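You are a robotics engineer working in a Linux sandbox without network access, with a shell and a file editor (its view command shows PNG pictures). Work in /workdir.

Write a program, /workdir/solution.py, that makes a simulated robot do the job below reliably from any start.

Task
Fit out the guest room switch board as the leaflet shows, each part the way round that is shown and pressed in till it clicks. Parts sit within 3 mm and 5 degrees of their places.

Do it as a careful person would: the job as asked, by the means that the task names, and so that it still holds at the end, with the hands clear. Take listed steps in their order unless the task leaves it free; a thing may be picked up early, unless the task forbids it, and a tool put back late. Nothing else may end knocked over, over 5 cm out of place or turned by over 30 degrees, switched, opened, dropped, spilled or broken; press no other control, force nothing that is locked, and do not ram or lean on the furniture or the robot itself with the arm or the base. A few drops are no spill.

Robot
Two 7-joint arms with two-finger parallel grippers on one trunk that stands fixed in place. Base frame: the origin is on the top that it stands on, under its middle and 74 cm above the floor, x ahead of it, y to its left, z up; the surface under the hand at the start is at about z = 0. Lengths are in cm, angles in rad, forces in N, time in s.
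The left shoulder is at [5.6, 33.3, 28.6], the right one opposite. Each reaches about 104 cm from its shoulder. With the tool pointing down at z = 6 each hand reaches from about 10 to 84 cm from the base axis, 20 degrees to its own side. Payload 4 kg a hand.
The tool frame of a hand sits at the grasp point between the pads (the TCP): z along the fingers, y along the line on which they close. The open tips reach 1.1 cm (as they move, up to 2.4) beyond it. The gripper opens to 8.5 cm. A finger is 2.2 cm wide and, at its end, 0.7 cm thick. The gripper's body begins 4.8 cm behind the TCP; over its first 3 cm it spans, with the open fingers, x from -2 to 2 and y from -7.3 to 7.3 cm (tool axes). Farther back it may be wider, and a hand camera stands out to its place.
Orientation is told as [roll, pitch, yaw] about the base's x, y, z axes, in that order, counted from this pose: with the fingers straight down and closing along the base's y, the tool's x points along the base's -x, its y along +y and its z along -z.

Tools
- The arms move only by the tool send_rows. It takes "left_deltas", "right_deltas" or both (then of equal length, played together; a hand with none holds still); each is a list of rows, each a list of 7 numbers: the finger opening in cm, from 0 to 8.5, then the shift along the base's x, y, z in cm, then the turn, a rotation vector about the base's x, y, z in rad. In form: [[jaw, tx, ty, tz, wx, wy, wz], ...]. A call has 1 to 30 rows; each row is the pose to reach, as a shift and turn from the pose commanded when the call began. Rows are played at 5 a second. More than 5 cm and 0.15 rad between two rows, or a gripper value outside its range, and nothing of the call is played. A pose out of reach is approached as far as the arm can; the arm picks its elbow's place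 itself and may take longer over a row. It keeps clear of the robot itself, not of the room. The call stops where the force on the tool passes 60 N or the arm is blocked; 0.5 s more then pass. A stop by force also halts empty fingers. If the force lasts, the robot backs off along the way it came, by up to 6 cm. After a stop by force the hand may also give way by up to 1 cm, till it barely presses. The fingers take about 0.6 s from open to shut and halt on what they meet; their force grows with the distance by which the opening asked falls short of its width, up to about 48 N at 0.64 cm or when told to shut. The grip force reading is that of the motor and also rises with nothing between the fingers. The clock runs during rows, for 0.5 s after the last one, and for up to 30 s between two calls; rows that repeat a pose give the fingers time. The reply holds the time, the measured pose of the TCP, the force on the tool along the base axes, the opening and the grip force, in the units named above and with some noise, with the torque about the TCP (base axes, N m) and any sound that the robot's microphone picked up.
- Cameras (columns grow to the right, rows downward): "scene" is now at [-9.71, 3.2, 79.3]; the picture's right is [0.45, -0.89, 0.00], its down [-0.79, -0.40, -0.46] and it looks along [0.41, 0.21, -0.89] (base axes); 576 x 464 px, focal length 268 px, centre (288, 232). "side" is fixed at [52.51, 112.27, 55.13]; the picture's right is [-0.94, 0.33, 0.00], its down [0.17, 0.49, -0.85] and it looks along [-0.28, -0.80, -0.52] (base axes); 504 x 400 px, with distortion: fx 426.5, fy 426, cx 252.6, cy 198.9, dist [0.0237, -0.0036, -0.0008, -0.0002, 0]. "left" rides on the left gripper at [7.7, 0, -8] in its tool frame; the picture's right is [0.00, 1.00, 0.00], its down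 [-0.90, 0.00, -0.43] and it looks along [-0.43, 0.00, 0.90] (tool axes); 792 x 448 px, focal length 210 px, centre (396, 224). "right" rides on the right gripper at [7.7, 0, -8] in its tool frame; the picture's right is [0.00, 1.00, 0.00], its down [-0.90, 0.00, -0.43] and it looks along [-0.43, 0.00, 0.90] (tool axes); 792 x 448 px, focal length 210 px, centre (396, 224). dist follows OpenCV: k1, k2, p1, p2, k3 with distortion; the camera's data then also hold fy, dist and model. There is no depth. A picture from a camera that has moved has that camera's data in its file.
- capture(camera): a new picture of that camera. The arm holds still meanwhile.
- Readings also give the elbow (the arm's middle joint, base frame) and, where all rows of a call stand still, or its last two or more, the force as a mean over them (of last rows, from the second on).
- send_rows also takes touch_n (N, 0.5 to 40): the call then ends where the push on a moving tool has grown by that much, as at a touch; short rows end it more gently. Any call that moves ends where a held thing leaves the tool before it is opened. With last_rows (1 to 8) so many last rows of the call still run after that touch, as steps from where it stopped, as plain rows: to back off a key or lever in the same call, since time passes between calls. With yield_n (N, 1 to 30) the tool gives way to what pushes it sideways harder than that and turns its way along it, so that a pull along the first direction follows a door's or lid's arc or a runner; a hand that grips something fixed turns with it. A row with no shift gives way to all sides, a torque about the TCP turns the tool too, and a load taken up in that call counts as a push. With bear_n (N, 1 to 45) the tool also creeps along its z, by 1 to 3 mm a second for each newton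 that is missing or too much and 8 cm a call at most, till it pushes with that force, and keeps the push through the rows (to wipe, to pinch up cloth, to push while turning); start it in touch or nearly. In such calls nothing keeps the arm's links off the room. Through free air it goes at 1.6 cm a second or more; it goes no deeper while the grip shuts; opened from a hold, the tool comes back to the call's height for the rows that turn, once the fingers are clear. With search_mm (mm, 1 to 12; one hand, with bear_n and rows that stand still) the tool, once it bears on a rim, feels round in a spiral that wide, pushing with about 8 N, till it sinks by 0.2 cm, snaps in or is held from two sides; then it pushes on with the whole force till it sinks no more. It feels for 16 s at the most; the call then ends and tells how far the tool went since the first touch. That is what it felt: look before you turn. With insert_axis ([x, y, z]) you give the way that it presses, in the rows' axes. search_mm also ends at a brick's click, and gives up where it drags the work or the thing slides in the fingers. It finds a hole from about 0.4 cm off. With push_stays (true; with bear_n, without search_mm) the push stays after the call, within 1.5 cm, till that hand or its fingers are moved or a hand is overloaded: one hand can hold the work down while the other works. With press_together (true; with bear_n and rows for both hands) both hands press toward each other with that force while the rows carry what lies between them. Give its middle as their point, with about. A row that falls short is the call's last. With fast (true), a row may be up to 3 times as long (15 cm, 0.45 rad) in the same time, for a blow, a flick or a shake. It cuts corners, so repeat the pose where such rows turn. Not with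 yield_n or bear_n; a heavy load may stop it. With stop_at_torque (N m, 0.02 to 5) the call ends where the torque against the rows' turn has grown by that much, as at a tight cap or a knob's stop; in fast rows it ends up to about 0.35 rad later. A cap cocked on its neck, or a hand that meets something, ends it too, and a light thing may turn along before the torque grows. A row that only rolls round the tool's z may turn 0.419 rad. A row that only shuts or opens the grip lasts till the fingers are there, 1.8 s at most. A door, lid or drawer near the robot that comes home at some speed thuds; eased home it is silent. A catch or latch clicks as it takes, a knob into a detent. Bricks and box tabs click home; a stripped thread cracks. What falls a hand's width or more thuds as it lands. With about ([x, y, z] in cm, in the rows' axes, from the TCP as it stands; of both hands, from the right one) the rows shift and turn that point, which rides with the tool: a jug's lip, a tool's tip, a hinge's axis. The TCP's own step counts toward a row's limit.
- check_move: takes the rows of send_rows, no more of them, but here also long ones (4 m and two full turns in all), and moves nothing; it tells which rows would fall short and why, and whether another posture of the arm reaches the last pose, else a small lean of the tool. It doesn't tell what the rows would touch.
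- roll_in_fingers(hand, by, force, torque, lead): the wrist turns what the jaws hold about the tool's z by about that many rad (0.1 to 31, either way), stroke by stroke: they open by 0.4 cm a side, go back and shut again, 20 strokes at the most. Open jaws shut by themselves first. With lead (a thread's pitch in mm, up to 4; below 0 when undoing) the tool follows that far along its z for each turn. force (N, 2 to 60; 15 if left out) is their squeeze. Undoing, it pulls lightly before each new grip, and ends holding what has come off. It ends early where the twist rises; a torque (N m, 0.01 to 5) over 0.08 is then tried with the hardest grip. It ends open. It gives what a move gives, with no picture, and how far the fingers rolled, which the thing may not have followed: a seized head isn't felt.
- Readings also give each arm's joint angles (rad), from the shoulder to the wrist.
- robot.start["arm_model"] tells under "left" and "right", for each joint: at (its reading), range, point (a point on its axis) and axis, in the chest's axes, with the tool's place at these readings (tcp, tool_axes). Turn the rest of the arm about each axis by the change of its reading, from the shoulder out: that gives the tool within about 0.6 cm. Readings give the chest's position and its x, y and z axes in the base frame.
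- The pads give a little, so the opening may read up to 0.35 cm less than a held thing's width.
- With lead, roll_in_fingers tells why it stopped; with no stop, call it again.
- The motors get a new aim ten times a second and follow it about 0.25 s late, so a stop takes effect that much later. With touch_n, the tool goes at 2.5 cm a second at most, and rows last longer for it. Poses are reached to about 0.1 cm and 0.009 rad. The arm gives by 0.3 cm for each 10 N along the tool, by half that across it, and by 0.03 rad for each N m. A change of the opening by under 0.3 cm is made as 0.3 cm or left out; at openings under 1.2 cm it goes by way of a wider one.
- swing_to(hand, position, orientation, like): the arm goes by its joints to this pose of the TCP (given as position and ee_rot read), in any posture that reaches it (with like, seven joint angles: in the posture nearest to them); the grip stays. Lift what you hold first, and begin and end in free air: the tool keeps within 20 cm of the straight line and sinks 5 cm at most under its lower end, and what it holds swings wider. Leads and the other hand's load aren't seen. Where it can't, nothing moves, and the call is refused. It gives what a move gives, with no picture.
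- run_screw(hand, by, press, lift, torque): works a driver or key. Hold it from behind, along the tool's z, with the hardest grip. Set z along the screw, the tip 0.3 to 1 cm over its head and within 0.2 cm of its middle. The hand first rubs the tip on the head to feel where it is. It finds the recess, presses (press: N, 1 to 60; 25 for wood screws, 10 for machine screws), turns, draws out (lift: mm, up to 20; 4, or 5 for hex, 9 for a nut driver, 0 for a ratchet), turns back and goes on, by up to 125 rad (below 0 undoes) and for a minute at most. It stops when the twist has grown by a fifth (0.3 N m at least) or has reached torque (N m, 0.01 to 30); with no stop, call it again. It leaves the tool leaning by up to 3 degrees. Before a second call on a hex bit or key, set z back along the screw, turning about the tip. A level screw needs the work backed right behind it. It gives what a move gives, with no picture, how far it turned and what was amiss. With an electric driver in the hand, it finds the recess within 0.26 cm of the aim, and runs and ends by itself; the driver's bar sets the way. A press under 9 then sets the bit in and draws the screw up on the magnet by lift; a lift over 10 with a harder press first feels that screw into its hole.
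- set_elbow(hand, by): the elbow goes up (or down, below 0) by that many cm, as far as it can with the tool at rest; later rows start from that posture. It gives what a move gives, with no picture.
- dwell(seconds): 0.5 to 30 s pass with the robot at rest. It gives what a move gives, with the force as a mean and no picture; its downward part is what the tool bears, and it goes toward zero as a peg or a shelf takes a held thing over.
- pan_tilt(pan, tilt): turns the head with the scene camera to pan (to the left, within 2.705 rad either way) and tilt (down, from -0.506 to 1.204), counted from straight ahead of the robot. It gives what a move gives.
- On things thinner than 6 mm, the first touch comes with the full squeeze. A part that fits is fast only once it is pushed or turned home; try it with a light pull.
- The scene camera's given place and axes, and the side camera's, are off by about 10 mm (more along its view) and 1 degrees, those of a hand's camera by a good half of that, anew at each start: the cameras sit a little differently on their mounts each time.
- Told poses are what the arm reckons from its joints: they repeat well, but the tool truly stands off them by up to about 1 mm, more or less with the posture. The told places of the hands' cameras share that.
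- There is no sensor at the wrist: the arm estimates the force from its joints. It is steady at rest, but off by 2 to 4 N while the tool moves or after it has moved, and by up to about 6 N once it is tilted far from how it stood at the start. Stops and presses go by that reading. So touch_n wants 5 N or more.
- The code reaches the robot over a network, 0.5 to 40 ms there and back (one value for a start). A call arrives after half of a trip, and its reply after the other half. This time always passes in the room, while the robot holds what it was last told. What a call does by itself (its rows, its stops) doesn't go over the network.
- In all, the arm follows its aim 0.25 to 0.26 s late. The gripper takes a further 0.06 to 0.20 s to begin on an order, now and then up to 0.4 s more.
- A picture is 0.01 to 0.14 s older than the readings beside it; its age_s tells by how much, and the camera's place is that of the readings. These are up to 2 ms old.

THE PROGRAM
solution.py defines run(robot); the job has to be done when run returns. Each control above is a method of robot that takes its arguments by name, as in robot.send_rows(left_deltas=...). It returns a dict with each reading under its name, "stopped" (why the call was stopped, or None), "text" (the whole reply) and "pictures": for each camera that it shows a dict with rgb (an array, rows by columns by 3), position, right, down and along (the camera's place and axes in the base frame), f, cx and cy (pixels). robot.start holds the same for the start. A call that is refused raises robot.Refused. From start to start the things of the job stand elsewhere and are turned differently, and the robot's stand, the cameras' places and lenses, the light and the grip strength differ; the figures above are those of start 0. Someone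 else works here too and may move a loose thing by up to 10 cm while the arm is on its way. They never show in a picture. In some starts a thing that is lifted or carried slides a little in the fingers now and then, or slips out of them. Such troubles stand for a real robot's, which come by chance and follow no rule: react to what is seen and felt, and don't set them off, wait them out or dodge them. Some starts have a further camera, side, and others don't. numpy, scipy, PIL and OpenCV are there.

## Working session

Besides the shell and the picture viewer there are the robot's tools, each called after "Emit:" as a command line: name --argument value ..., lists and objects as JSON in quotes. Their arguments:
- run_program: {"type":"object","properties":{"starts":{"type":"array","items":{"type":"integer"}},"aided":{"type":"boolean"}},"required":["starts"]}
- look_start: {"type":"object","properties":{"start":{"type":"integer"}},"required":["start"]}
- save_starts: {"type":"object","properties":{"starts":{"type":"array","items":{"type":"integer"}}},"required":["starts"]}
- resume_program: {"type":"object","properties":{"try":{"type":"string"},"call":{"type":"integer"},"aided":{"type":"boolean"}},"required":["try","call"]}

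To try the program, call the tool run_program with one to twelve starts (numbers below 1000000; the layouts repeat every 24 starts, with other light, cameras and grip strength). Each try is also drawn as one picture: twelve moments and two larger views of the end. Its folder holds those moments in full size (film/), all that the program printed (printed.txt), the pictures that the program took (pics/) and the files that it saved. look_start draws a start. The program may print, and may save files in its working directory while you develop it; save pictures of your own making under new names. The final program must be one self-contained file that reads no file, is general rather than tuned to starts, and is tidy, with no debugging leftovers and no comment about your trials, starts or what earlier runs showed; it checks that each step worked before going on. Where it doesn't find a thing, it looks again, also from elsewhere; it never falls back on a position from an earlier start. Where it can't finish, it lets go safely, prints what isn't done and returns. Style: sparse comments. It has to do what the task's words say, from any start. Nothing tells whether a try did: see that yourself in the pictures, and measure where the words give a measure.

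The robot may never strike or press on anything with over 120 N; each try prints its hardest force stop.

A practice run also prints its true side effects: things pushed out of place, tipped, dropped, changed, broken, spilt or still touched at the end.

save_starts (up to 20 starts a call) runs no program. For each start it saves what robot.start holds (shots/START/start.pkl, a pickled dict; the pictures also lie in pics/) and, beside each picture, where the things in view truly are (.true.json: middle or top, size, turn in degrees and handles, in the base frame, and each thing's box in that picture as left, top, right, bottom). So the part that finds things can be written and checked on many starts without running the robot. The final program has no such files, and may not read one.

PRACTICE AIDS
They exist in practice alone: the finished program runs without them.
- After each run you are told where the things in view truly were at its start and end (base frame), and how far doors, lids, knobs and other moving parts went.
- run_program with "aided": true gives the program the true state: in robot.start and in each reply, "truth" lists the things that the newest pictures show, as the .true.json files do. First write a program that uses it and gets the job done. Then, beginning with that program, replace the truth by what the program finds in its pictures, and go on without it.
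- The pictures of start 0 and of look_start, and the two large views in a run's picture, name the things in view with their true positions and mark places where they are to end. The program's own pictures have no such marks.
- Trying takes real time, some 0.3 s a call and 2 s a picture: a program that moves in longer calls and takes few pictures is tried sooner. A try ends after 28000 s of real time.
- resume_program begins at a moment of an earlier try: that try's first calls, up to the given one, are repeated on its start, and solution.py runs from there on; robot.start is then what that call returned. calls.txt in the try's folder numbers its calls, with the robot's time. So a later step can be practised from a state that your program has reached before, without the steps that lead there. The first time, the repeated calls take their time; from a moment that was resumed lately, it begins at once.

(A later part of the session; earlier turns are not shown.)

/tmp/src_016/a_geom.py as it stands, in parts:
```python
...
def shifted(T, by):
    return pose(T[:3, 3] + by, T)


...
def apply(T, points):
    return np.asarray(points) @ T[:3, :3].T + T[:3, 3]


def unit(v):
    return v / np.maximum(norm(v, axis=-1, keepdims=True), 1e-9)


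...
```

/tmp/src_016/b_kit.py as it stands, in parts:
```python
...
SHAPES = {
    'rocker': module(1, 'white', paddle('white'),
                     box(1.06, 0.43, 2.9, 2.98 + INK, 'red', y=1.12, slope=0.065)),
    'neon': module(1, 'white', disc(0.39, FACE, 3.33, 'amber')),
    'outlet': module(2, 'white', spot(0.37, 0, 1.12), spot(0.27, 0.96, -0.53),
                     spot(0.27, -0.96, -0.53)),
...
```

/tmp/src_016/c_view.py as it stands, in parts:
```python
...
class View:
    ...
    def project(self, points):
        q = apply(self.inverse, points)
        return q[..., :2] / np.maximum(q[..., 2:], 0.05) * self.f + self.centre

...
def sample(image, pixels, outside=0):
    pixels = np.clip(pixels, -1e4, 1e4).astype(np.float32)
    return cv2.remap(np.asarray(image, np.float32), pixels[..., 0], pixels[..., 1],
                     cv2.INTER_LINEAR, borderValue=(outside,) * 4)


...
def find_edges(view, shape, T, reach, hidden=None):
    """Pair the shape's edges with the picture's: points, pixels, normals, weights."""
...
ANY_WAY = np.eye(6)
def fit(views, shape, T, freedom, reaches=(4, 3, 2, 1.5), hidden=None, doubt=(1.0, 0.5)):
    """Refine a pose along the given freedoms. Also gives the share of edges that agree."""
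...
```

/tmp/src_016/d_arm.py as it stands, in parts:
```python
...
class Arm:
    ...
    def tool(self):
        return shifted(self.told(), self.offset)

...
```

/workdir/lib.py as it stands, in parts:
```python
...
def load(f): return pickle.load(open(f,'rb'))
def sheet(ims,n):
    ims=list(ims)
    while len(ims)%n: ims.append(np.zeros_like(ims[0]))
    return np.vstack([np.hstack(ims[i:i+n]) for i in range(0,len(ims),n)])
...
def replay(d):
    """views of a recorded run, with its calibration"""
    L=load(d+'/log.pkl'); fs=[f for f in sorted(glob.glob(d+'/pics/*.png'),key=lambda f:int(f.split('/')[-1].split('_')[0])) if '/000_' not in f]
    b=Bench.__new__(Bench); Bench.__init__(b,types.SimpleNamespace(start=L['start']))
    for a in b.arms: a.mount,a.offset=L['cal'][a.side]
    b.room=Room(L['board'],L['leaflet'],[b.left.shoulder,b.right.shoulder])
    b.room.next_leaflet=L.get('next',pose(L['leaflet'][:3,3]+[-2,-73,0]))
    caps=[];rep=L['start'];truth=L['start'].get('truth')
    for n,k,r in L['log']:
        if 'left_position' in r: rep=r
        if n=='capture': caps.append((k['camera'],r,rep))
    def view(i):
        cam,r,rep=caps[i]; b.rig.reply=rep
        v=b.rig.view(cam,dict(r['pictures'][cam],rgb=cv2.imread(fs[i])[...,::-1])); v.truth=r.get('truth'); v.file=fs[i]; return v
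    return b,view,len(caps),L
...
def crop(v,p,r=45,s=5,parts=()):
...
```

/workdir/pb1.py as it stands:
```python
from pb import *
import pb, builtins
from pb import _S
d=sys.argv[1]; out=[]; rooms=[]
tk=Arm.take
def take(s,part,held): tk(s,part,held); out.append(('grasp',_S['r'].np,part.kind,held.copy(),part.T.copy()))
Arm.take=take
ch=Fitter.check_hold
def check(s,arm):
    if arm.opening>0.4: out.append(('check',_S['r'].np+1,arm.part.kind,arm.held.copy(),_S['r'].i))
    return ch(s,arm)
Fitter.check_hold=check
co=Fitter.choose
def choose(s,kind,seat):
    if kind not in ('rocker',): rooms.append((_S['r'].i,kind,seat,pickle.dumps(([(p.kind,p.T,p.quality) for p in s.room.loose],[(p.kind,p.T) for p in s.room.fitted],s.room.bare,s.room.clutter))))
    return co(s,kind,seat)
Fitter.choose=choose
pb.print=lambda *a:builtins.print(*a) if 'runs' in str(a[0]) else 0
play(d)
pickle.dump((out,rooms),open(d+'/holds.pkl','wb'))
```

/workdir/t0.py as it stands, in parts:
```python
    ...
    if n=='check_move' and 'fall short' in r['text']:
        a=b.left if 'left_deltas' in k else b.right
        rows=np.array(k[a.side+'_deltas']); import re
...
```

```bash
cd /workdir && cat > h1.py <<'E'
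from lib import *
R=[]
for d in sorted(glob.glob('runs/016_start*/')):
    d=d[:-1]; b,view,n,L=replay(d); out,_=load(d+'/holds.pkl'); first=False
    for o in out:
        if o[0]=='grasp': g=view(o[1]-1); held=o[3]; first=True; pg=o[1]; continue
        if not first or o[2]=='frame': continue
        first=False
        v=view(o[1]-1); sh=SHAPES[o[2]]; row=[d[14:],pg,o[1],o[2]]
        for w in (g,v):
            T=w.tool@held
            a0=fit([w],sh,T,ANY_WAY,(1.5,),doubt=(0.01,0.003))[1]
            down=w.tool[:3,:3]@v.tool[:3,:3].T@-Z
            S,a=max((fit([w],sh,shifted(T,k*down),np.r_[down,0,0,0][None]) for k in (0,.35,.7)),key=lambda r:r[1])
            row+=[a0,(S-T)[:3,3]@down,a]
        row+=[np.degrees(np.arcsin(v.tool[2,0])),held]
        R.append(row)
pickle.dump(R,open('v/h1.pkl','wb'))
for k in SHAPES:
    A=np.array([r[4:11] for r in R if r[3]==k])
    if len(A): print(k,len(A),'grasp a0',np.percentile(A[:,0],[0,50]),'dz',np.percentile(A[:,1],[0,50,100]),'hand a0',np.percentile(A[:,3],[0,10,50]))
for r in R:
    if abs(r[8]-r[5])>.1 or abs(r[8])>.13 or r[9]<.55: print(*r[:4],np.array(r[4:11]).round(2))
E
python3 h1.py
```

```text
rocker 63 grasp a0 [0.219 0.71 ] dz [-0.013  0.002  0.044] hand a0 [0.206 0.53  0.639]
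neon 19 grasp a0 [0.388 0.692] dz [-0.189  0.001  0.036] hand a0 [0.    0.471 0.644]
outlet 17 grasp a0 [0.553 0.704] dz [-0.01   0.006  0.018] hand a0 [0.485 0.509 0.618]
fuse holder 8 grasp a0 [0.64  0.843] dz [-0.014 -0.001  0.002] hand a0 [0.164 0.525 0.901]
regulator 10 grasp a0 [0.243 0.689] dz [-0.037  0.004  0.022] hand a0 [0.31  0.528 0.627]
aerial 9 grasp a0 [0.321 0.59 ] dz [-0.024  0.005  0.081] hand a0 [0.274 0.306 0.411]
chime 9 grasp a0 [0.508 0.798] dz [-0.005  0.004  0.009] hand a0 [0.325 0.524 0.783]
carrier 60 grasp a0 [0.333 0.69 ] dz [-0.051 -0.001  0.028] hand a0 [0.074 0.539 0.667]
lens 6 grasp a0 [0.111 0.688] dz [0.001 0.009 0.074] hand a0 [0.389 0.413 0.562]
knob 11 grasp a0 [0.667 0.789] dz [-0.035 -0.008  0.007] hand a0 [0.7   0.75  0.833]
26 58 59 neon [ 0.39  0.    0.52  0.49  0.01  0.52 -0.04]
26 80 81 regulator [0.72 0.01 0.7  0.58 0.02 0.55 7.02]
26 84 85 aerial [ 0.51  0.04  0.51  0.27  0.08  0.44 -6.86]
26 95 96 carrier [ 0.8  -0.01  0.8   0.07  0.25  0.74  0.26]
27 59 60 neon [ 0.4   0.04  0.43  0.52 -0.    0.53 -7.13]
27 78 79 outlet [  0.55  -0.     0.56   0.6   -0.01   0.54 -40.51]
27 93 94 aerial [0.5  0.04 0.57 0.52 0.06 0.52 6.95]
27 140 141 carrier [ 0.68  0.    0.7   0.49  0.36  0.68 48.02]
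27 149 150 carrier [ 0.68 -0.    0.66  0.68  0.21  0.67 48.21]
34 27 28 rocker [ 0.57  0.    0.57  0.55 -0.    0.5   0.09]
34 54 55 rocker [  0.22   0.04   0.28   0.22   0.59   0.56 -21.01]
34 57 58 rocker [0.57 0.03 0.58 0.21 0.27 0.5  0.02]
34 64 65 rocker [0.71 0.   0.69 0.53 0.01 0.52 0.02]
34 93 94 regulator [  0.7   -0.     0.71   0.31   0.34   0.58 -21.  ]
34 105 106 aerial [ 0.66 -0.02  0.68  0.41 -0.06  0.39 40.48]
34 109 110 aerial [  0.59   0.     0.59   0.31   0.05   0.33 -13.74]
34 123 124 carrier [  0.33  -0.05   0.43   0.3   -0.2    0.59 -13.91]
34 128 129 carrier [ 0.62 -0.    0.62  0.52  0.04  0.5  14.04]
39 58 59 neon [ 0.47 -0.03  0.32  0.4   0.02  0.41  0.09]
39 64 65 neon [ 0.69  0.01  0.71  0.5  -0.    0.48 -0.07]
4 23 24 rocker [ 0.64  0.01  0.65  0.35  0.16  0.67 -0.01]
4 35 36 rocker [ 0.74  0.    0.75  0.55 -0.01  0.54 -0.04]
4 39 40 rocker [0.72 0.01 0.72 0.25 0.53 0.59 0.19]
4 51 52 rocker [  0.29   0.01   0.29   0.39   0.23   0.71 -20.96]
4 85 86 aerial [  0.62   0.     0.61   0.34   0.04   0.35 -14.06]
4 93 94 carrier [ 0.57 -0.    0.57  0.4  -0.    0.36  0.3 ]
4 104 105 carrier [ 0.67 -0.    0.66  0.67 -0.12  0.68 47.8 ]
46 35 36 rocker [ 0.64  0.01  0.66  0.25  0.4   0.61 -0.01]
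46 55 56 neon [ 0.96 -0.19  1.    0.    4.18  0.17 40.45]
46 66 67 neon [  0.71  -0.     0.71   0.57   0.     0.54 -40.37]
46 84 85 fuse holder [ 0.85 -0.    0.84  0.16  0.24  0.84  0.3 ]
46 92 93 aerial [  0.6    0.01   0.6    0.43  -0.06   0.42 -21.15]
46 96 97 chime [  0.87   0.01   0.86   0.32   0.21   0.63 -13.99]
46 110 111 carrier [ 0.62 -0.02  0.58  0.42  0.1   0.62 13.84]
53 27 28 rocker [ 0.77  0.    0.77  0.64  0.02  0.53 -0.06]
53 85 86 outlet [ 0.67  0.01  0.67  0.54  0.01  0.54 -0.01]
53 92 93 outlet [ 0.79  0.02  0.69  0.5  -0.01  0.47 -0.21]
53 107 108 aerial [ 0.5   0.03  0.43  0.45  0.05  0.37 -6.71]
```

```bash
cd /workdir && cat > v1.py <<'E'
from lib import *
import sys
R=load('v/h1.pkl'); ims=[]
for s,p in [a.split(':') for a in sys.argv[1:]]:
    r=[r for r in R if r[0]==s and r[1]==int(p)][0]
    b,view,n,L=replay('runs/016_start'+s)
    for p in r[1:3]:
        v=view(p-1)
        c=crop(v,apply(v.tool,[0,0,2.6]),50,4,[(r[3],v.tool@r[-1])])
        cv2.putText(c,f'{s} p{p}',(5,20),0,.6,(0,0,255),2)
        ims.append(c)
cv2.imwrite('v/a.png',sheet(ims,4))
E
python3 v1.py 34:54 4:51 27:149 34:123 4:93 46:110 46:55 27:140
```

```text
(no output)
```

View /workdir/v/a.png

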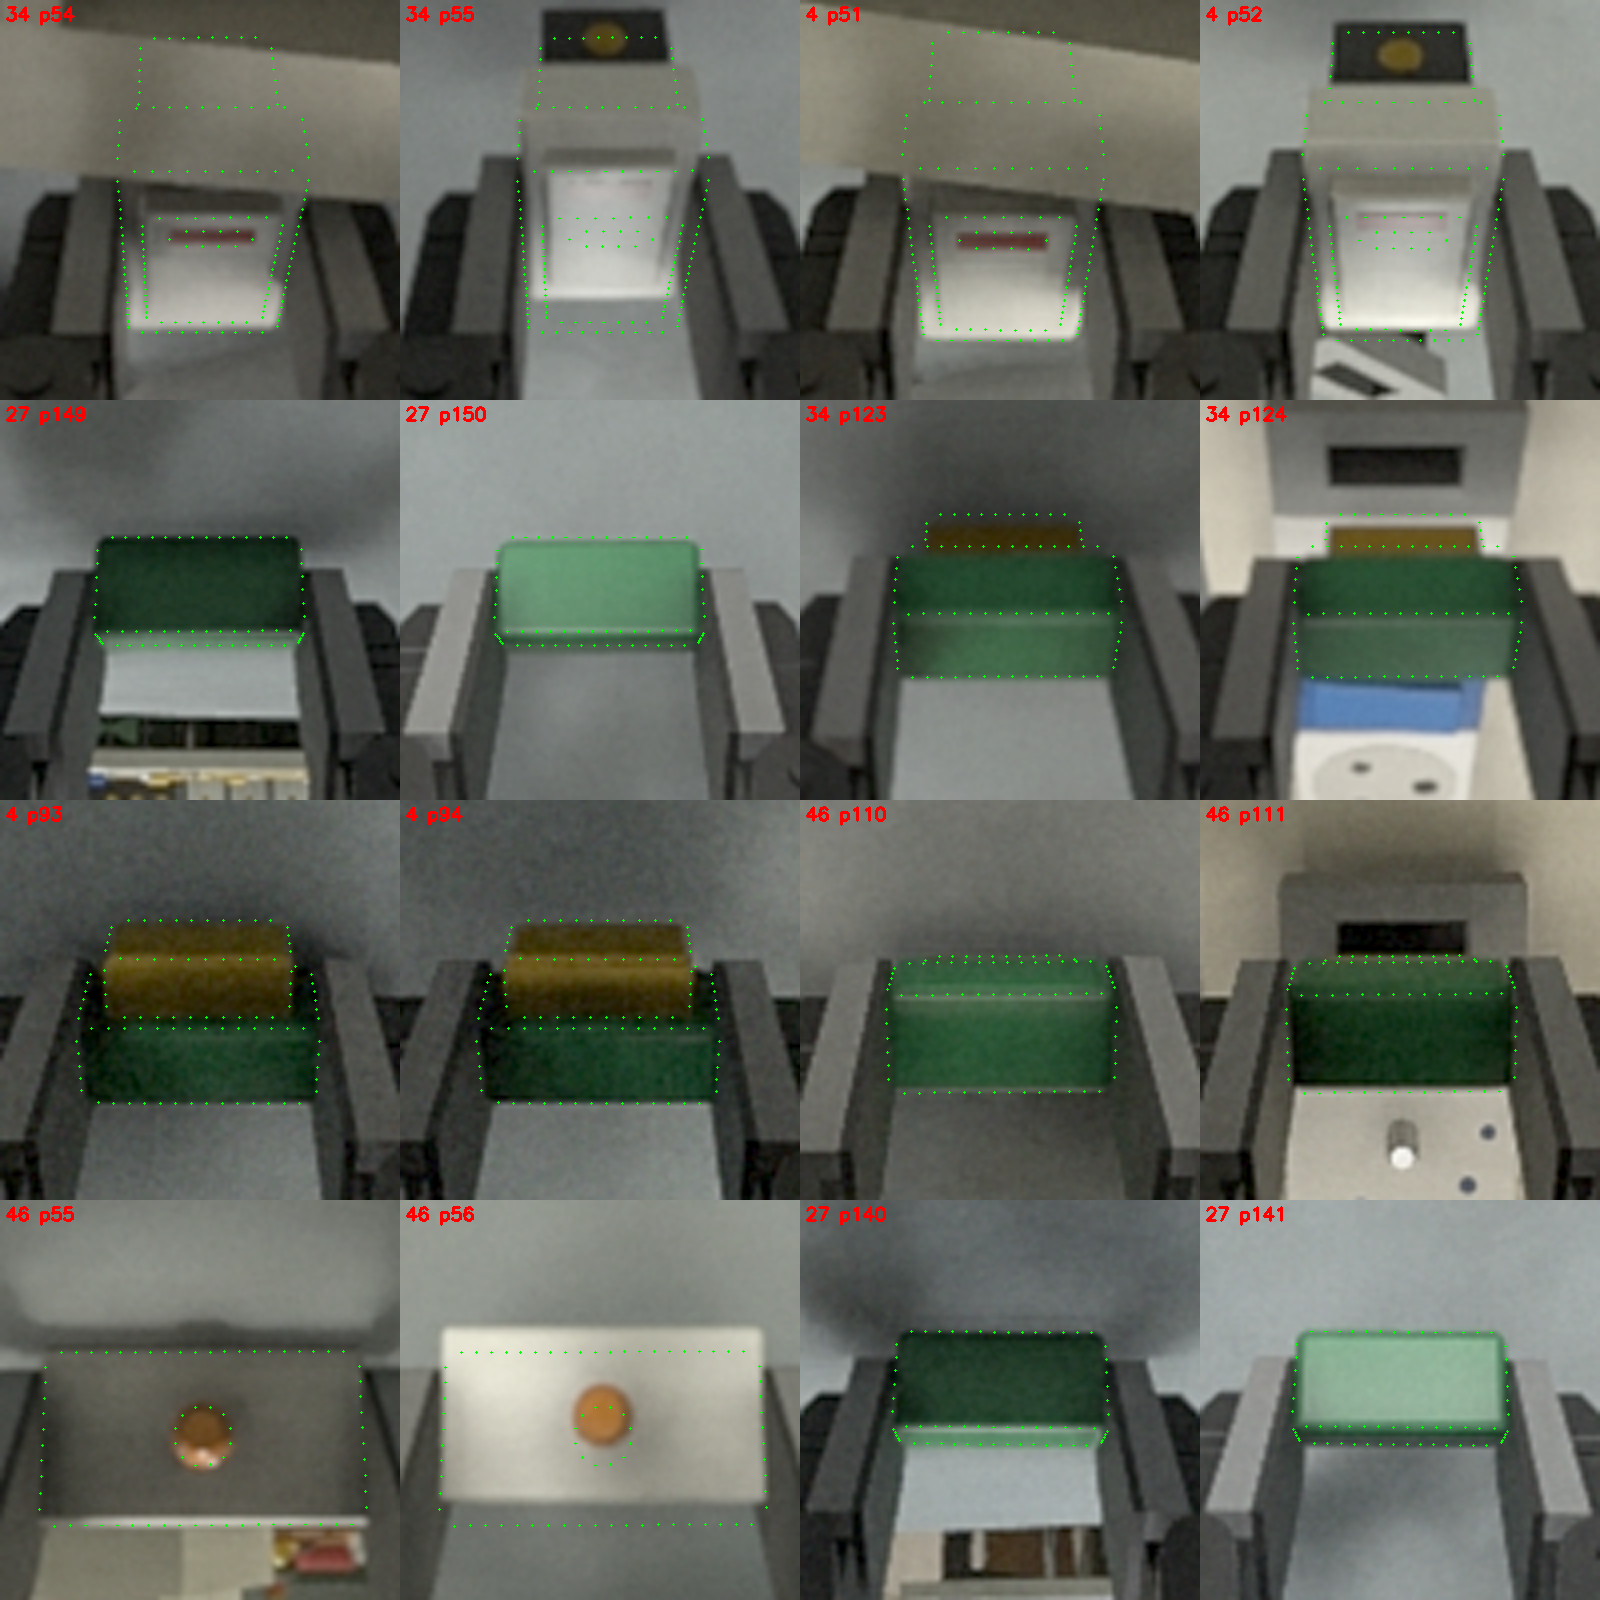

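```bash
cd /workdir && cat > h2.py <<'E'
from lib import *
def slide(before, now, shape, held):
    points, found, normal, weight = find_edges(before, shape, before.tool @ held, 2.5)
    depths = np.arange(-0.3, 1.0, 0.025)
    placed = apply(now.tool @ held, points)
    pixels = found[:, None] + now.project(placed[:, None] - depths[:, None] * Z) - now.project(placed)[:, None]
    weight = weight * np.abs((unit(pixels[:, -1] - pixels[:, 0]) * normal).sum(1)) ** 2
    strength = norm(sample(now.rgb, pixels + normal[:, None] / 2) - sample(now.rgb, pixels - normal[:, None] / 2), axis=2)
    match = weight @ (strength / (strength.max(1, keepdims=True) + 3)) / max(weight.sum(), 1)
    match0=match[12]
    k=(match-0.1*(np.abs(depths)>0.06)).argmax()
    return depths[k], match[k], match0, weight.sum()
R=[]
for d in sorted(glob.glob('runs/016_start*/')):
    d=d[:-1]; b,view,n,L=replay(d); out,_=load(d+'/holds.pkl')
    for o in out:
        if o[0]=='grasp': g=view(o[1]-1); held=o[3]; pg=o[1]; continue
        if o[2]=='frame': continue
        v=view(o[1]-1)
        if abs(v.tool[2,0]-g.tool[2,0])>.2: continue
        R.append([d[14:],pg,o[1],o[2],*slide(g,v,SHAPES[o[2]],held),np.degrees(np.arcsin(v.tool[2,0])),held])
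pickle.dump(R,open('v/h1.pkl','wb'))
for k in SHAPES:
    A=np.array([r[4:9] for r in R if r[3]==k])
    if len(A): print(k,len(A),'match',np.percentile(A[:,1],[0,10,50]),'w',np.percentile(A[:,3],[0,50]))
for r in R:
    if abs(r[4])>.06 or r[5]<.5: print(*r[:4],np.array(r[4:9]).round(2))
E
python3 h2.py
```

```text
rocker 63 match [0.413 0.601 0.679] w [16.77  80.255]
neon 11 match [0.61  0.616 0.691] w [53.241 66.934]
outlet 16 match [0.558 0.617 0.722] w [53.309 87.387]
fuse holder 8 match [0.616 0.697 0.803] w [23.89  66.369]
regulator 11 match [0.451 0.51  0.742] w [ 32.256 115.777]
aerial 8 match [0.366 0.508 0.67 ] w [38.345 43.152]
chime 10 match [0.598 0.606 0.758] w [36.885 75.591]
carrier 60 match [0.564 0.615 0.826] w [10.58  36.042]
lens 9 match [0.537 0.563 0.828] w [7.362 9.489]
knob 43 match [0.281 0.645 0.758] w [5.79  8.396]
26 95 96 carrier [ 0.35  0.63  0.07 27.06  0.26]
34 54 55 rocker [  0.68   0.41   0.08  17.97 -21.01]
34 57 58 rocker [ 0.3   0.63  0.24 80.14  0.02]
34 93 94 regulator [  0.28   0.51   0.19 119.21 -21.  ]
39 90 91 aerial [ -0.02   0.37   0.34  41.65 -42.12]
39 108 110 knob [ -0.25   0.43   0.23  17.66 -26.16]
39 108 111 knob [  0.6    0.28   0.13  17.76 -39.11]
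4 23 24 rocker [ 0.18  0.65  0.3  71.9  -0.01]
4 39 40 rocker [ 0.53  0.66  0.19 78.02  0.19]
4 51 52 rocker [  0.2    0.55   0.16  16.77 -20.96]
4 77 79 regulator [  0.38   0.45   0.07 115.78 -21.01]
4 166 171 knob [ -0.12   0.77   0.27   8.19 -13.62]
4 166 172 knob [ -0.27   0.7    0.17   8.19 -11.22]
46 35 36 rocker [ 0.43  0.54  0.2  65.55 -0.01]
46 84 85 fuse holder [ 0.25  0.75  0.06 73.09  0.3 ]
46 96 97 chime [  0.2    0.6    0.21  81.86 -13.99]
46 106 108 carrier [ 0.1   0.69  0.24 31.8  -6.88]
```

```bash
cd /workdir; grep -h -B3 'TROUBLE.*fell short' runs/016_start*/dev.txt | sed 's/  */ /g' | cut -c1-170 | head -50
```

```text
[637 p116 838s] hover [-0.02 -0.03 0. 0. 0. -0.1 ] q 0.8 
[640 p117 842s] grasped op 0.114 off [ 0.03 0. -0.05] ag 0.688
[644 p118 846s] inhand [ 0. 0.8 1.36 -0.03 0. -0. ] ag 0.562 0.923 0.923
[645 p118 847s] TROUBLE lens the arm fell short
--
[387 p77 462s] grasped op 0.06 off [ 0.06 -0. -0.04] ag 0.688
[391 p77 471s] < set_elbow left hand out of reach, approached as far as the arm can: row 1
[392 p78 471s] inhand [0. 0. 0. 0. 0. 0.] ag 0.668 0.668 0.682
[393 p78 472s] TROUBLE regulator the arm fell short
--
[705 p129 876s] inhand [ 0. 0.1 0.25 -0. 0. 0. ] ag 0.474 0.667 0.667
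[710 p129 880s] push False 1.83/0 1.82/6 1.82/9 1.82/10 1.81/12 side [0.01 0.15] [-2.8 -1.8]
[713 p130 881s] inhand [0. 0. 0. 0. 0. 0.] ag 0.722 0.722 0.778
[714 p130 882s] TROUBLE knob the arm fell short
--
[817 p147 991s] inhand [0. 0. 0. 0. 0. 0.] ag 0.667 0.667 0.722
[823 p147 995s] push False 1.62/0 1.62/4 1.61/9 1.60/11 1.59/11 1.57/13 side [0.11 0.11] [ 3.6 -4.9]
[826 p148 996s] inhand [0. 0. 0. 0. 0. 0.] ag 0.611 0.611 0.667
[827 p148 997s] TROUBLE knob the arm fell short
--
[905 p162 1078s] inhand [0. 0. 0. 0. 0. 0.] ag 0.55 0.55 0.667
[911 p162 1082s] push False 1.51/0 1.50/4 1.47/9 1.44/10 1.41/12 1.36/14 side [0.02 0.06] [-6.4 -1.4]
[914 p163 1083s] inhand [ 0.24 -0.43 -0.95 0.02 0.01 -0. ] ag 0.5 0.733 0.733
[915 p163 1084s] TROUBLE knob the arm fell short
```

```bash
cd /workdir && awk '/PLAN knob/{f=1} f' runs/016_start4/dev.txt | sed 's/  */ /g' | grep -v 'check_move\|inhand \[0. 0. 0. 0. 0. 0.\]\|set_elbow\|detour' | cut -c1-150 > /tmp/k.txt; wc -l /tmp/k.txt; head -32 /tmp/k.txt; echo ...; tail -32 /tmp/k.txt
```

```text
119 /tmp/k.txt
[622 p114 789s] PLAN knob right direct cost 0.676 at [17.11 24.31 0.6 ] tilt [14. 14.] jaw 3.971
[626 p115 797s] hover [-0.03 0.01 0. 0. 0. 0.04] q 0.907 
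[629 p116 801s] grasped op -0.011 off [-0.01 -0. 0. ] ag 0.789
[638 p117 809s] push False 1.62/0 1.62/4 1.62/8 1.62/11 1.62/12 side [0.05 0.11] [-0.1 -2.7]
[646 p118 814s] push False 1.64/0 1.63/5 1.63/8 1.63/10 1.62/13 side [0.04 0.13] [ 0.2 -1.8]
[654 p119 819s] push False 1.64/0 1.61/4 1.61/9 1.62/10 1.62/13 side [-0.02 0.16] [-4. -5.5]
[663 p120 825s] push False 1.64/0 1.64/3 1.62/7 1.62/11 1.53/11 1.51/13 side [ 0.01 -0.02] [-3.3 -0.4]
[666 p121 826s] inhand [ 0.08 0.13 0.58 -0.22 0.13 -0. ] ag 0.55 0.926 0.926
[666 p121 826s] TROUBLE knob it has turned in the fingers
[669 p121 831s] < send_rows stopped in row 3 (right hand): the force on the tool changed by as much as was asked; the commanded pose now lies on the r
[671 p121 834s] search knob [17.18 23.86 2.5 ]
[682 p124 852s] new knob [16.97 23.4 0.6 ] [0. 0. 1.] 0.925
[682 p124 852s] PLAN knob right direct cost 0.684 at [16.97 23.4 0.6 ] tilt [14. 14.] jaw 3.971
[686 p125 860s] hover [0.01 0.04 0. 0. 0. 0.46] q 0.864 
[686 p125 860s] PLAN knob right direct cost 0.685 at [16.98 23.44 0.6 ] tilt [14. 14.] jaw 3.971
[689 p126 862s] hover [ 0.01 -0. 0. 0. 0. 0.09] q 0.864 
[692 p127 866s] grasped op -0.011 off [ 0.04 -0. -0.03] ag 0.789
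[702 p128 875s] push False 1.59/0 1.59/4 1.59/9 1.58/11 1.58/12 1.57/13 side [0.04 0.15] [0.9 0.1]
[705 p129 876s] inhand [ 0. 0.1 0.25 -0. 0. 0. ] ag 0.474 0.667 0.667
[710 p129 880s] push False 1.83/0 1.82/6 1.82/9 1.82/10 1.81/12 side [0.01 0.15] [-2.8 -1.8]
[714 p130 882s] TROUBLE knob the arm fell short
[717 p130 886s] < send_rows stopped in row 3 (right hand): the force on the tool changed by as much as was asked; the commanded pose now lies on the r
[719 p130 888s] search knob [16.86 23.36 2.5 ]
[733 p133 916s] new knob [16.8 23.25 0.6 ] [0. 0. 1.] 0.917
[733 p133 916s] PLAN knob right direct cost 0.679 at [16.8 23.25 0.6 ] tilt [14. 14.] jaw 3.971
[738 p134 927s] hover [0.04 0.02 0. 0. 0. 0.04] q 0.767 
[741 p135 931s] grasped op 0.029 off [-0.03 -0. -0. ] ag 0.75
[750 p136 938s] push False 1.58/0 1.58/4 1.58/9 1.58/11 1.57/12 side [0. 0.1] [-2.8 -3.5]
[753 p137 940s] inhand [ 0. 0.16 0.22 0.19 -0. -0. ] ag 0.45 0.65 0.65
[753 p137 940s] TROUBLE knob it has turned in the fingers
[756 p138 942s] inhand [ 0.01 0.06 0.41 -0.45 0.05 -0. ] ag 0.65 0.962 0.962
[757 p138 944s] < send_rows stopped in row 7 (right hand): the force on the tool changed by as much as was asked; the commanded pose now lies on the r
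...
[1008 p178 1182s] push False 1.41/0 0.99/1 0.96/6 0.96/8 0.96/10 0.97/10 0.93/13 side [0.06 0.16] [0.1 0.6]
[1017 p179 1188s] push False 1.32/0 0.98/1 0.92/6 0.90/9 0.88/12 0.88/13 side [0.02 0.06] [-1.7 -2.4]
[1026 p180 1194s] push False 1.44/0 0.97/-1 0.93/3 0.91/8 0.89/11 0.89/12 side [0.03 0.11] [-1.9 -3.1]
[1035 p181 1200s] push False 1.36/0 0.94/-0 0.90/4 0.89/8 0.89/11 0.89/13 side [0.04 0.06] [-1.2 -2.9]
[1047 p182 1208s] < send_rows heard: snap
[1047 p182 1208s] push True 1.42/0 0.88/0 0.44/1 0.14/2 0.14/7 0.13/12 0.12/16 0.11/23 0.02/27 side [0.1 0.08] [ 0.6 -7.3]
[1052 p183 1212s] seated -0.113 0.773
[1052 p183 1212s] PLAN frame left direct cost 0.736 at [45.89 -2.26 0.43] tilt [0. 0.] jaw 3.425
[1058 p184 1227s] hover [ 0. -0.01 0. 0. 0. -0. ] q 0.876 
[1061 p185 1231s] grasped op -0.035 off [ 0.04 0. -0.04] ag 0.636
[1068 p185 1240s] push False 1.54/0 1.09/0 0.99/12 side [0.02 0.03] [-0.3 4.7]
[1077 p185 1247s] push False 1.48/0 1.06/2 0.90/10 0.78/11 0.61/11 0.51/13 side [0.02 0.01] [-0.5 0.6]
[1095 p185 1269s] push False 1.85/0 1.85/0 1.39/-0 0.95/-0 1.38/-0 0.93/-1 0.62/2 0.60/10 0.83/11 0.83/13 side [ 0. -0.03] [-2.7 -1. ]
[1099 p185 1273s] TROUBLE frame it did not click home
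[1103 p185 1278s] search frame [30.1 32. 4.23]
[1117 p188 1300s] new frame [29.94 32.05 4.82] [-0. -0.07 1. ] 0.749
[1117 p188 1300s] PLAN frame left [17. 63.] cost 4.638 at [29.94 32.05 4.82] tilt [21. 25.] jaw 3.425
[1120 p189 1306s] hover [-0. 0.07 0. -0. -0. 0. ] q 0.628 
[1123 p190 1310s] grasped op -0.035 off [ 0.05 -0. 0.13] ag 0.437
[1127 p191 1315s] inhand [-0.07 -0. 0. 0. -0.01 -0. ] ag 0.514 0.825 0.825
[1128 p191 1317s] set down [-0.01 0.02 -0.09] [-0.3 0.3 1.1]
[1130 p191 1319s] PLAN frame left direct cost 0.601 at [17. 63. 0.94] tilt [0. 0.] jaw 3.425
[1133 p192 1322s] hover [0.07 0.06 0. 0. 0. 0. ] q 0.41 
[1136 p193 1326s] grasped op -0.035 off [-0. -0. 0.04] ag 0.227
[1142 p193 1334s] push False 1.46/0 1.47/13 side [ 0.03 -0.03] [ 0.3 -2. ]
[1148 p193 1339s] push False 1.45/0 1.45/10 1.44/14 side [ 0.02 -0.01] [-1.1 -2.4]
[1153 p193 1343s] push False 1.46/0 1.45/12 side [ 0.06 -0.02] [-1.5 -1.6]
[1158 p193 1348s] push False 1.45/0 1.44/17 side [ 0.01 -0.05] [-1.8 -1.5]
[1166 p193 1354s] push False 1.29/0 0.86/0 0.53/6 0.47/11 0.46/15 side [ 0.01 -0. ] [-0.8 -0.2]
[1187 p193 1376s] < send_rows heard: snap
[1187 p193 1376s] push True 1.80/0 1.87/0 1.29/-0 0.85/-2 0.37/-1 1.36/-0 0.93/-0 0.48/-0 0.19/3 0.33/8 0.18/10 0.16/16 0.22/18 side [0.07 0. ] [-3.7 
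[1208 p196 1409s] real 1643.951 cpu 79.771
```

```bash
cd /workdir && cat > v2.py <<'E'
from lib import *
import sys
b,view,n,L=replay('runs/'+sys.argv[1]); ims=[]; r=int(sys.argv[2])
for p in map(int,sys.argv[3:]):
    v=view(p-1)
    c=cv2.resize(crop(v,apply(v.tool,[0,0,3.5]),r,4),(440,440),interpolation=cv2.INTER_AREA)
    cv2.putText(c,f'p{p}',(5,20),0,.6,(0,0,255),2)
    ims.append(c)
cv2.imwrite('v/a.png',sheet(ims,3))
E
python3 v2.py 016_start4 85 113 116 117 178 182 183; awk '/PLAN carrier/{f=1} /PLAN lens/{f=0} f' runs/016_start4/dev.txt | sed 's/  */ /g' | grep 'push\|TROUB\|seated' | cut -c1-150 | tail -5
```

```text
[499 p96 621s] TROUBLE carrier stopped in row 15 (left hand): the held thing left the tool; the commanded pose is now the measured one
[564 p108 733s] push False 1.38/0 0.91/0 0.65/9 0.65/22 0.65/34 0.60/48 side [0. 0.02] [-3.6 -1.8]
[577 p108 744s] push False 1.77/0 1.30/-0 0.87/0 0.41/-1 0.27/9 0.26/22 0.25/35 0.23/51 side [-0.02 0.03] [-5. 0.6]
```

View /workdir/v/a.png

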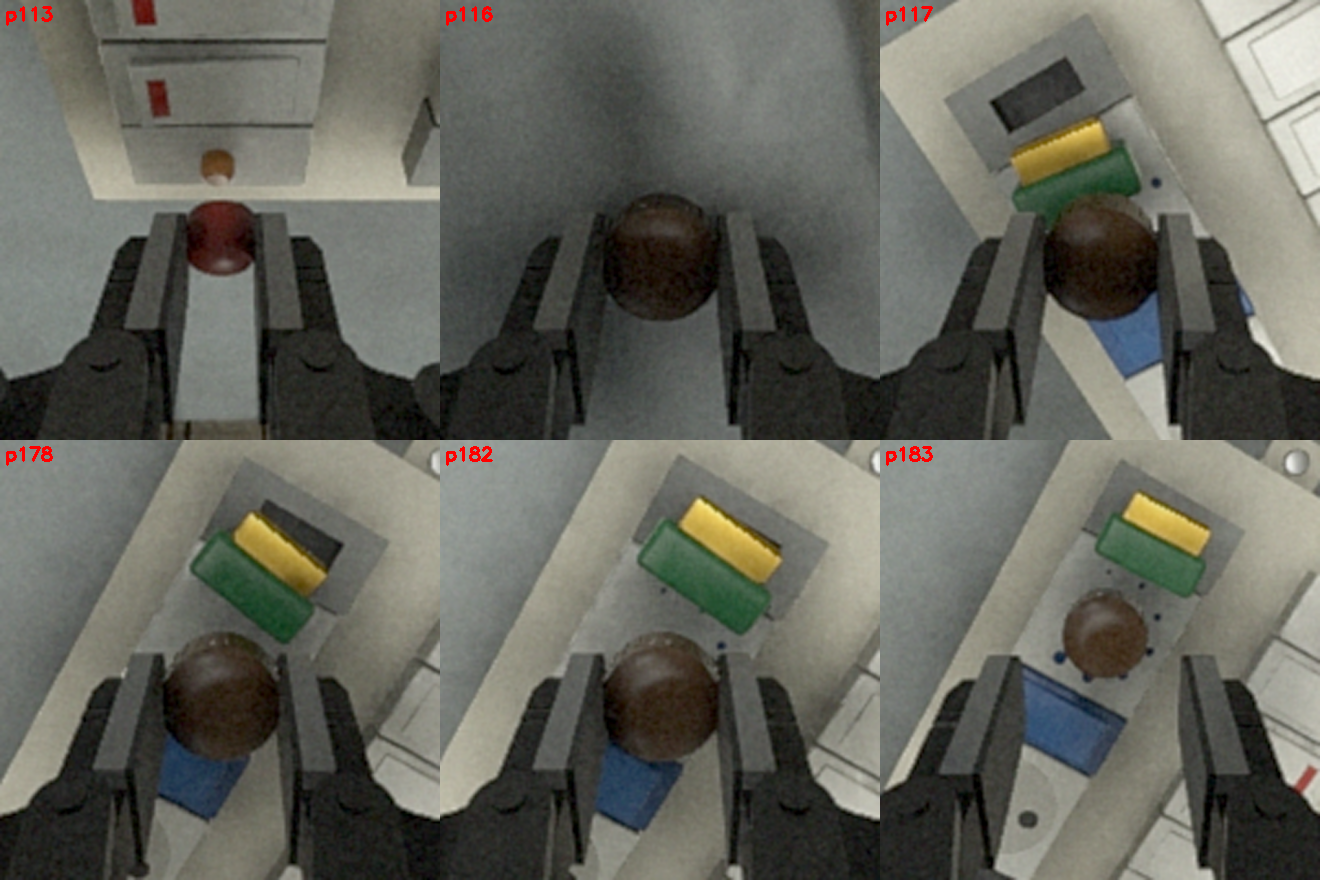

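```bash
cd /workdir && cat > q1.py <<'E'
from lib import *
b,view,n,L=replay('runs/016_start4')
for i in range(388,395):
    m,k,r=L['log'][i]
    if 'left_position' in r: print(i+1,m,np.round(k.get('left_deltas',[[0]])[-1],2),r['left_position'],r['left_ft_force'],np.round(r['left_joint angles'],2),r['stopped'])
b,view,n,L=replay('runs/016_start34')
out,rooms=load('runs/016_start34/holds.pkl')
i,kind,seat,s=rooms[-1]; loose,fitted,bare,cl=pickle.loads(s)
print(b.room.board[:3,3],seat[:3,3])
for k,T,q in loose: print(k,T[:3,3],T[2,:3],q)
E
python3 q1.py; awk '/PLAN carrier/{f=1} f' runs/016_start34/dev.txt | sed 's/  */ /g' | grep 'push\|TROUB\|new\|thud' | cut -c1-140 | head -14
```

```text
390 send_rows [  0.   -19.31   2.76   3.     0.    -0.    -1.44] [26.45, 38.61, 9.87] [-0.1, 0.7, 0.6] [-1.58  1.1  -1.58  2.38 -2.23 -1.01  0.96] None
391 set_elbow [0] [25.22, 37.48, 9.54] [-1.5, -2.7, -4.1] [-1.46  0.7  -1.12  2.38 -2.71 -0.68  1.6 ] None
393 send_rows [ 0.    1.3   1.14 -0.91  0.04 -0.05  0.03] [27.85, 39.81, 9.18] [-2.2, -0.7, 8.0] [-1.32  0.52 -0.84  2.39 -2.99 -0.52  1.94] None
395 send_rows [ 0.    2.94 20.33  1.05  0.66  0.15 -1.71] [30.78, 60.12, 9.99] [-2.1, 0.6, -0.7] [-1.17  0.63 -0.94  2.36 -1.65 -0.93  2.33] None
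[30.029 32.021  3.8  ] [26.441 41.825  3.9  ]
frame [22.801 -4.654  0.   ] [0. 0. 1.] 0.828719723183391
knob [39.816 12.805  0.   ] [0. 0. 1.] 0.9124087591240876
lens [ 6.811 22.11   0.   ] [0. 0. 1.] 0.583941605839416
carrier [11.597 38.569  0.725] [-1.  0.  0.] 0.6214285714285714
[640 p124 864s] push False 1.43/0 0.98/3 0.82/11 0.77/15 side [ 0.02 -0.02] [-0.7 -3.5]
[643 p125 866s] TROUBLE carrier it has turned in the fingers
[660 p129 889s] TROUBLE carrier it has turned in the fingers
[670 p131 905s] new carrier [34.59 55.39 0.72] [-1. 0. 0.] 0.825
[680 p133 928s] TROUBLE carrier stopped in row 13 (left hand): the held thing left the tool; the commanded pose is now the measured one
[694 p136 950s] new carrier [12.5 39.09 0.73] [-1. 0. 0.] 0.797
[694 p136 950s] TROUBLE carrier there is no way to take hold of it
[711 p139 990s] new carrier [12.52 39.1 0.73] [-1. 0. 0.] 0.657
[711 p139 990s] TROUBLE carrier there is no way to take hold of it
[727 p142 1027s] new carrier [12.48 39.07 0.73] [-1. 0. 0.] 0.618
[727 p142 1027s] TROUBLE carrier there is no way to take hold of it
[743 p145 1066s] new carrier [12.5 39.12 0.73] [-1. 0. 0.] 0.632
[743 p145 1066s] TROUBLE carrier there is no way to take hold of it
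[759 p148 1103s] new carrier [12.49 39.09 0.73] [-1. 0. 0.] 0.65
```

```bash
cd /workdir && cat > q1.py <<'E'
from lib import *
rows=[]
for d in sorted(glob.glob('runs/016_start*/')):
    L=load(d+'log.pkl')['log']; L=[x for x in L if x[0] in('send_rows','set_elbow')]
    for i,(m,k,r) in enumerate(L):
        if m=='set_elbow':
            s=k['hand']; P=lambda j:np.array(L[j][2][s+'_position'])
            j=next((j for j in range(i+1,len(L)) if s+'_deltas' in L[j][1]),None)
            if j is None: continue
            dl=np.array(L[j][1][s+'_deltas'][-1][1:4])
            rows.append([norm(P(i)-P(i-1)),norm(P(j)-P(i-1)-dl),norm(P(j)-P(i)-dl),r[s+'_elbow'][2]-L[i-1][2][s+'_elbow'][2],r['time']-L[i-1][2]['time'],L[i-1][2][s+'_elbow'][2]])
A=np.array(rows); print(len(A),np.percentile(A,[0,50,90,100],axis=0)); print(A[np.argsort(-A[:,0])[:12]])
E
python3 q1.py; cat t3.py
```

```text
117 [[ 0.01   0.021  0.018  0.     0.8   36.5  ]
 [ 0.049  0.072  0.063  2.58   1.8   57.59 ]
 [ 0.088  0.122  0.112 11.27   2.74  65.246]
 [ 1.703  0.448  1.868 19.5    3.9   69.51 ]]
[[ 1.703  0.251  1.868 12.99   3.3   48.1  ]
 [ 0.136  0.172  0.124  1.71   1.4   55.39 ]
 [ 0.115  0.091  0.065 16.39   2.7   47.41 ]
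 [ 0.112  0.104  0.092  1.6    1.3   55.7  ]
 [ 0.11   0.115  0.029  3.6    1.9   52.4  ]
 [ 0.109  0.448  0.388 13.81   3.8   43.41 ]
 [ 0.101  0.09   0.075  3.6    1.9   54.3  ]
 [ 0.095  0.09   0.119 11.39   2.7   39.21 ]
 [ 0.093  0.08   0.059  2.58   1.6   52.21 ]
 [ 0.092  0.039  0.117  4.97   1.9   50.6  ]
 [ 0.092  0.073  0.036  9.4    2.8   55.   ]
 [ 0.09   0.091  0.079  8.32   2.5   57.18 ]]
from lib import *
import lib,time,os,sys
st=Counter(); lib.LOG=lambda *a: st.update([a[0].strip()])
rng=np.random.default_rng(int(sys.argv[1]))
_route=Arm.route
def route(s,stops,*a): s.q1=stops[-1]; return _route(s,stops,*a)
Arm.route=route
def put(a,T,q=None,op=None):
    a.aim=shifted(T,-a.offset); R=a.rig.reply; s=a.side
    R[s+'_position']=a.aim[:3,3]; R[s+'_ee_rot']=Rotation.from_matrix(T[:3,:3]@TOOL_DOWN).as_euler('xyz')
    if q is not None: R[s+'_joint angles']=np.r_[0,0,0,0,q[3:]*[a.sign,1,a.sign]]
    if op: R[s+'_opening']=op
def go(a,T,r,jaw):
    w=next(a.routes(T,r,jaw),None); st['go']+=1
    if w is None: st['FAIL']+=1; a.q1=(a.postures(T)+[a.posture(T)])[0]
    elif a.part: st['high']+=max(P[2,3] for P in w)>16
    put(a,T,a.q1,jaw); return '' if w else '!'
def do(pl,r,kind,seat):
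    s=kind[:2]
    for _ in range(5):
        p=pl.plan([q for q in r.loose if q.kind==kind],seat)
        if p is NO_PLAN: return s+':NONE'
        a=p.arm; T=p.part.T@p.hold
        tl=np.degrees(np.arccos(-np.clip([T[2, 2], (p.goal @ p.hold)[2, 2]], -1, 1))).round().astype(int)
        s+=f":{a.side[0]}{tl[0]}"+('' if p.direct else f'/{tl[1]}m{p.goal[:2,3].astype(int)}')
        s+=go(a,way_in(T)[0],r,p.jaw); put(a,shifted(T,2.5*Z),op=p.width); a.take(p.part,inv(p.hold)); r.loose.remove(p.part)
        s+=go(a,shifted(p.goal@p.hold,3*Z),r,p.width)*2; a.part,a.load=None,np.zeros((0,3)); put(a,shifted(p.goal@p.hold,5*Z))
        if p.direct: return s
        p.part.T=p.goal; r.loose.append(p.part)
    return s+':LOOP'
for d in SURV[int(sys.argv[1])%2::2]:
    f='/tmp/room_'+d.split('/')[-1]
    b,view,n,L=replay(d)
    if not os.path.exists(f):
        V=[view(i) for i in range(10,n)]; b.find_leaflet(V); take_stock(V,b.room,Counter(list(SHAPES)))
        pickle.dump((b.room.leaflet,b.room.bare,b.room.clutter,[(p.kind,p.T,p.quality) for p in b.room.loose]),open(f,'wb'))
    b.rig.reply=dict(L['start'])
    r=b.room; r.leaflet,r.bare,r.clutter,P=load(f); r.loose=[]
    for k,T,q in P:
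        if k=='rocker' and T[2,2]<.5: k='neon'
        p=Part(k,T); p.quality=q; r.loose.append(p)
    pl=Planner(r,b.arms); F=Fitter(b.rig.robot); out=[]; t=time.time()
    for kind,seat in F.steps:
        seat=r.board@seat; keep=r.loose; tag=''
        mine=[p for p in r.loose if p.kind==kind]
        if kind!='frame' and rng.random()<.3:
            while 1:
                p=Part(kind,pose([rng.uniform(5,50),rng.uniform(0,70),0],turn(Z*rng.uniform(0,7)))@rests(kind)[rng.integers(len(rests(kind)))]); p.quality=.8
                pts=apply(p.T,p.shape.samples[:,:3])
                if r.clearance(pts)>.1: break
            keep=mine[1:]; r.loose=[q for q in r.loose if q.kind!=kind]+[p]; tag=f'DROP{p.middle[:2].astype(int)}{p.T[2,:3].round().astype(int)}'
        s=do(pl,r,kind,seat)
        if tag: r.loose=[q for q in r.loose if q.kind!=kind]+keep; st['drops']+=1
        r.fitted.append(Part(kind,seat))
        if '!' in s or 'NONE' in s or 'LOOP' in s or s.count(':')>3 or kind=='frame': out.append(tag+s)
    fr=r.fitted[-1]; ends=sorted(grid((-12.1, 12.1), (0,), (0.86,)), key=lambda end: -apply(fr.T, end)[1])
    print(d[-8:],r.board[:2,3].round(),round(time.time()-t),' '.join(out),np.round([pl.pressing(a,fr,e,0,(-np.pi/2,np.pi/2))[0] for a,e in zip(b.arms,ends)],1))
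print(dict(st))
```

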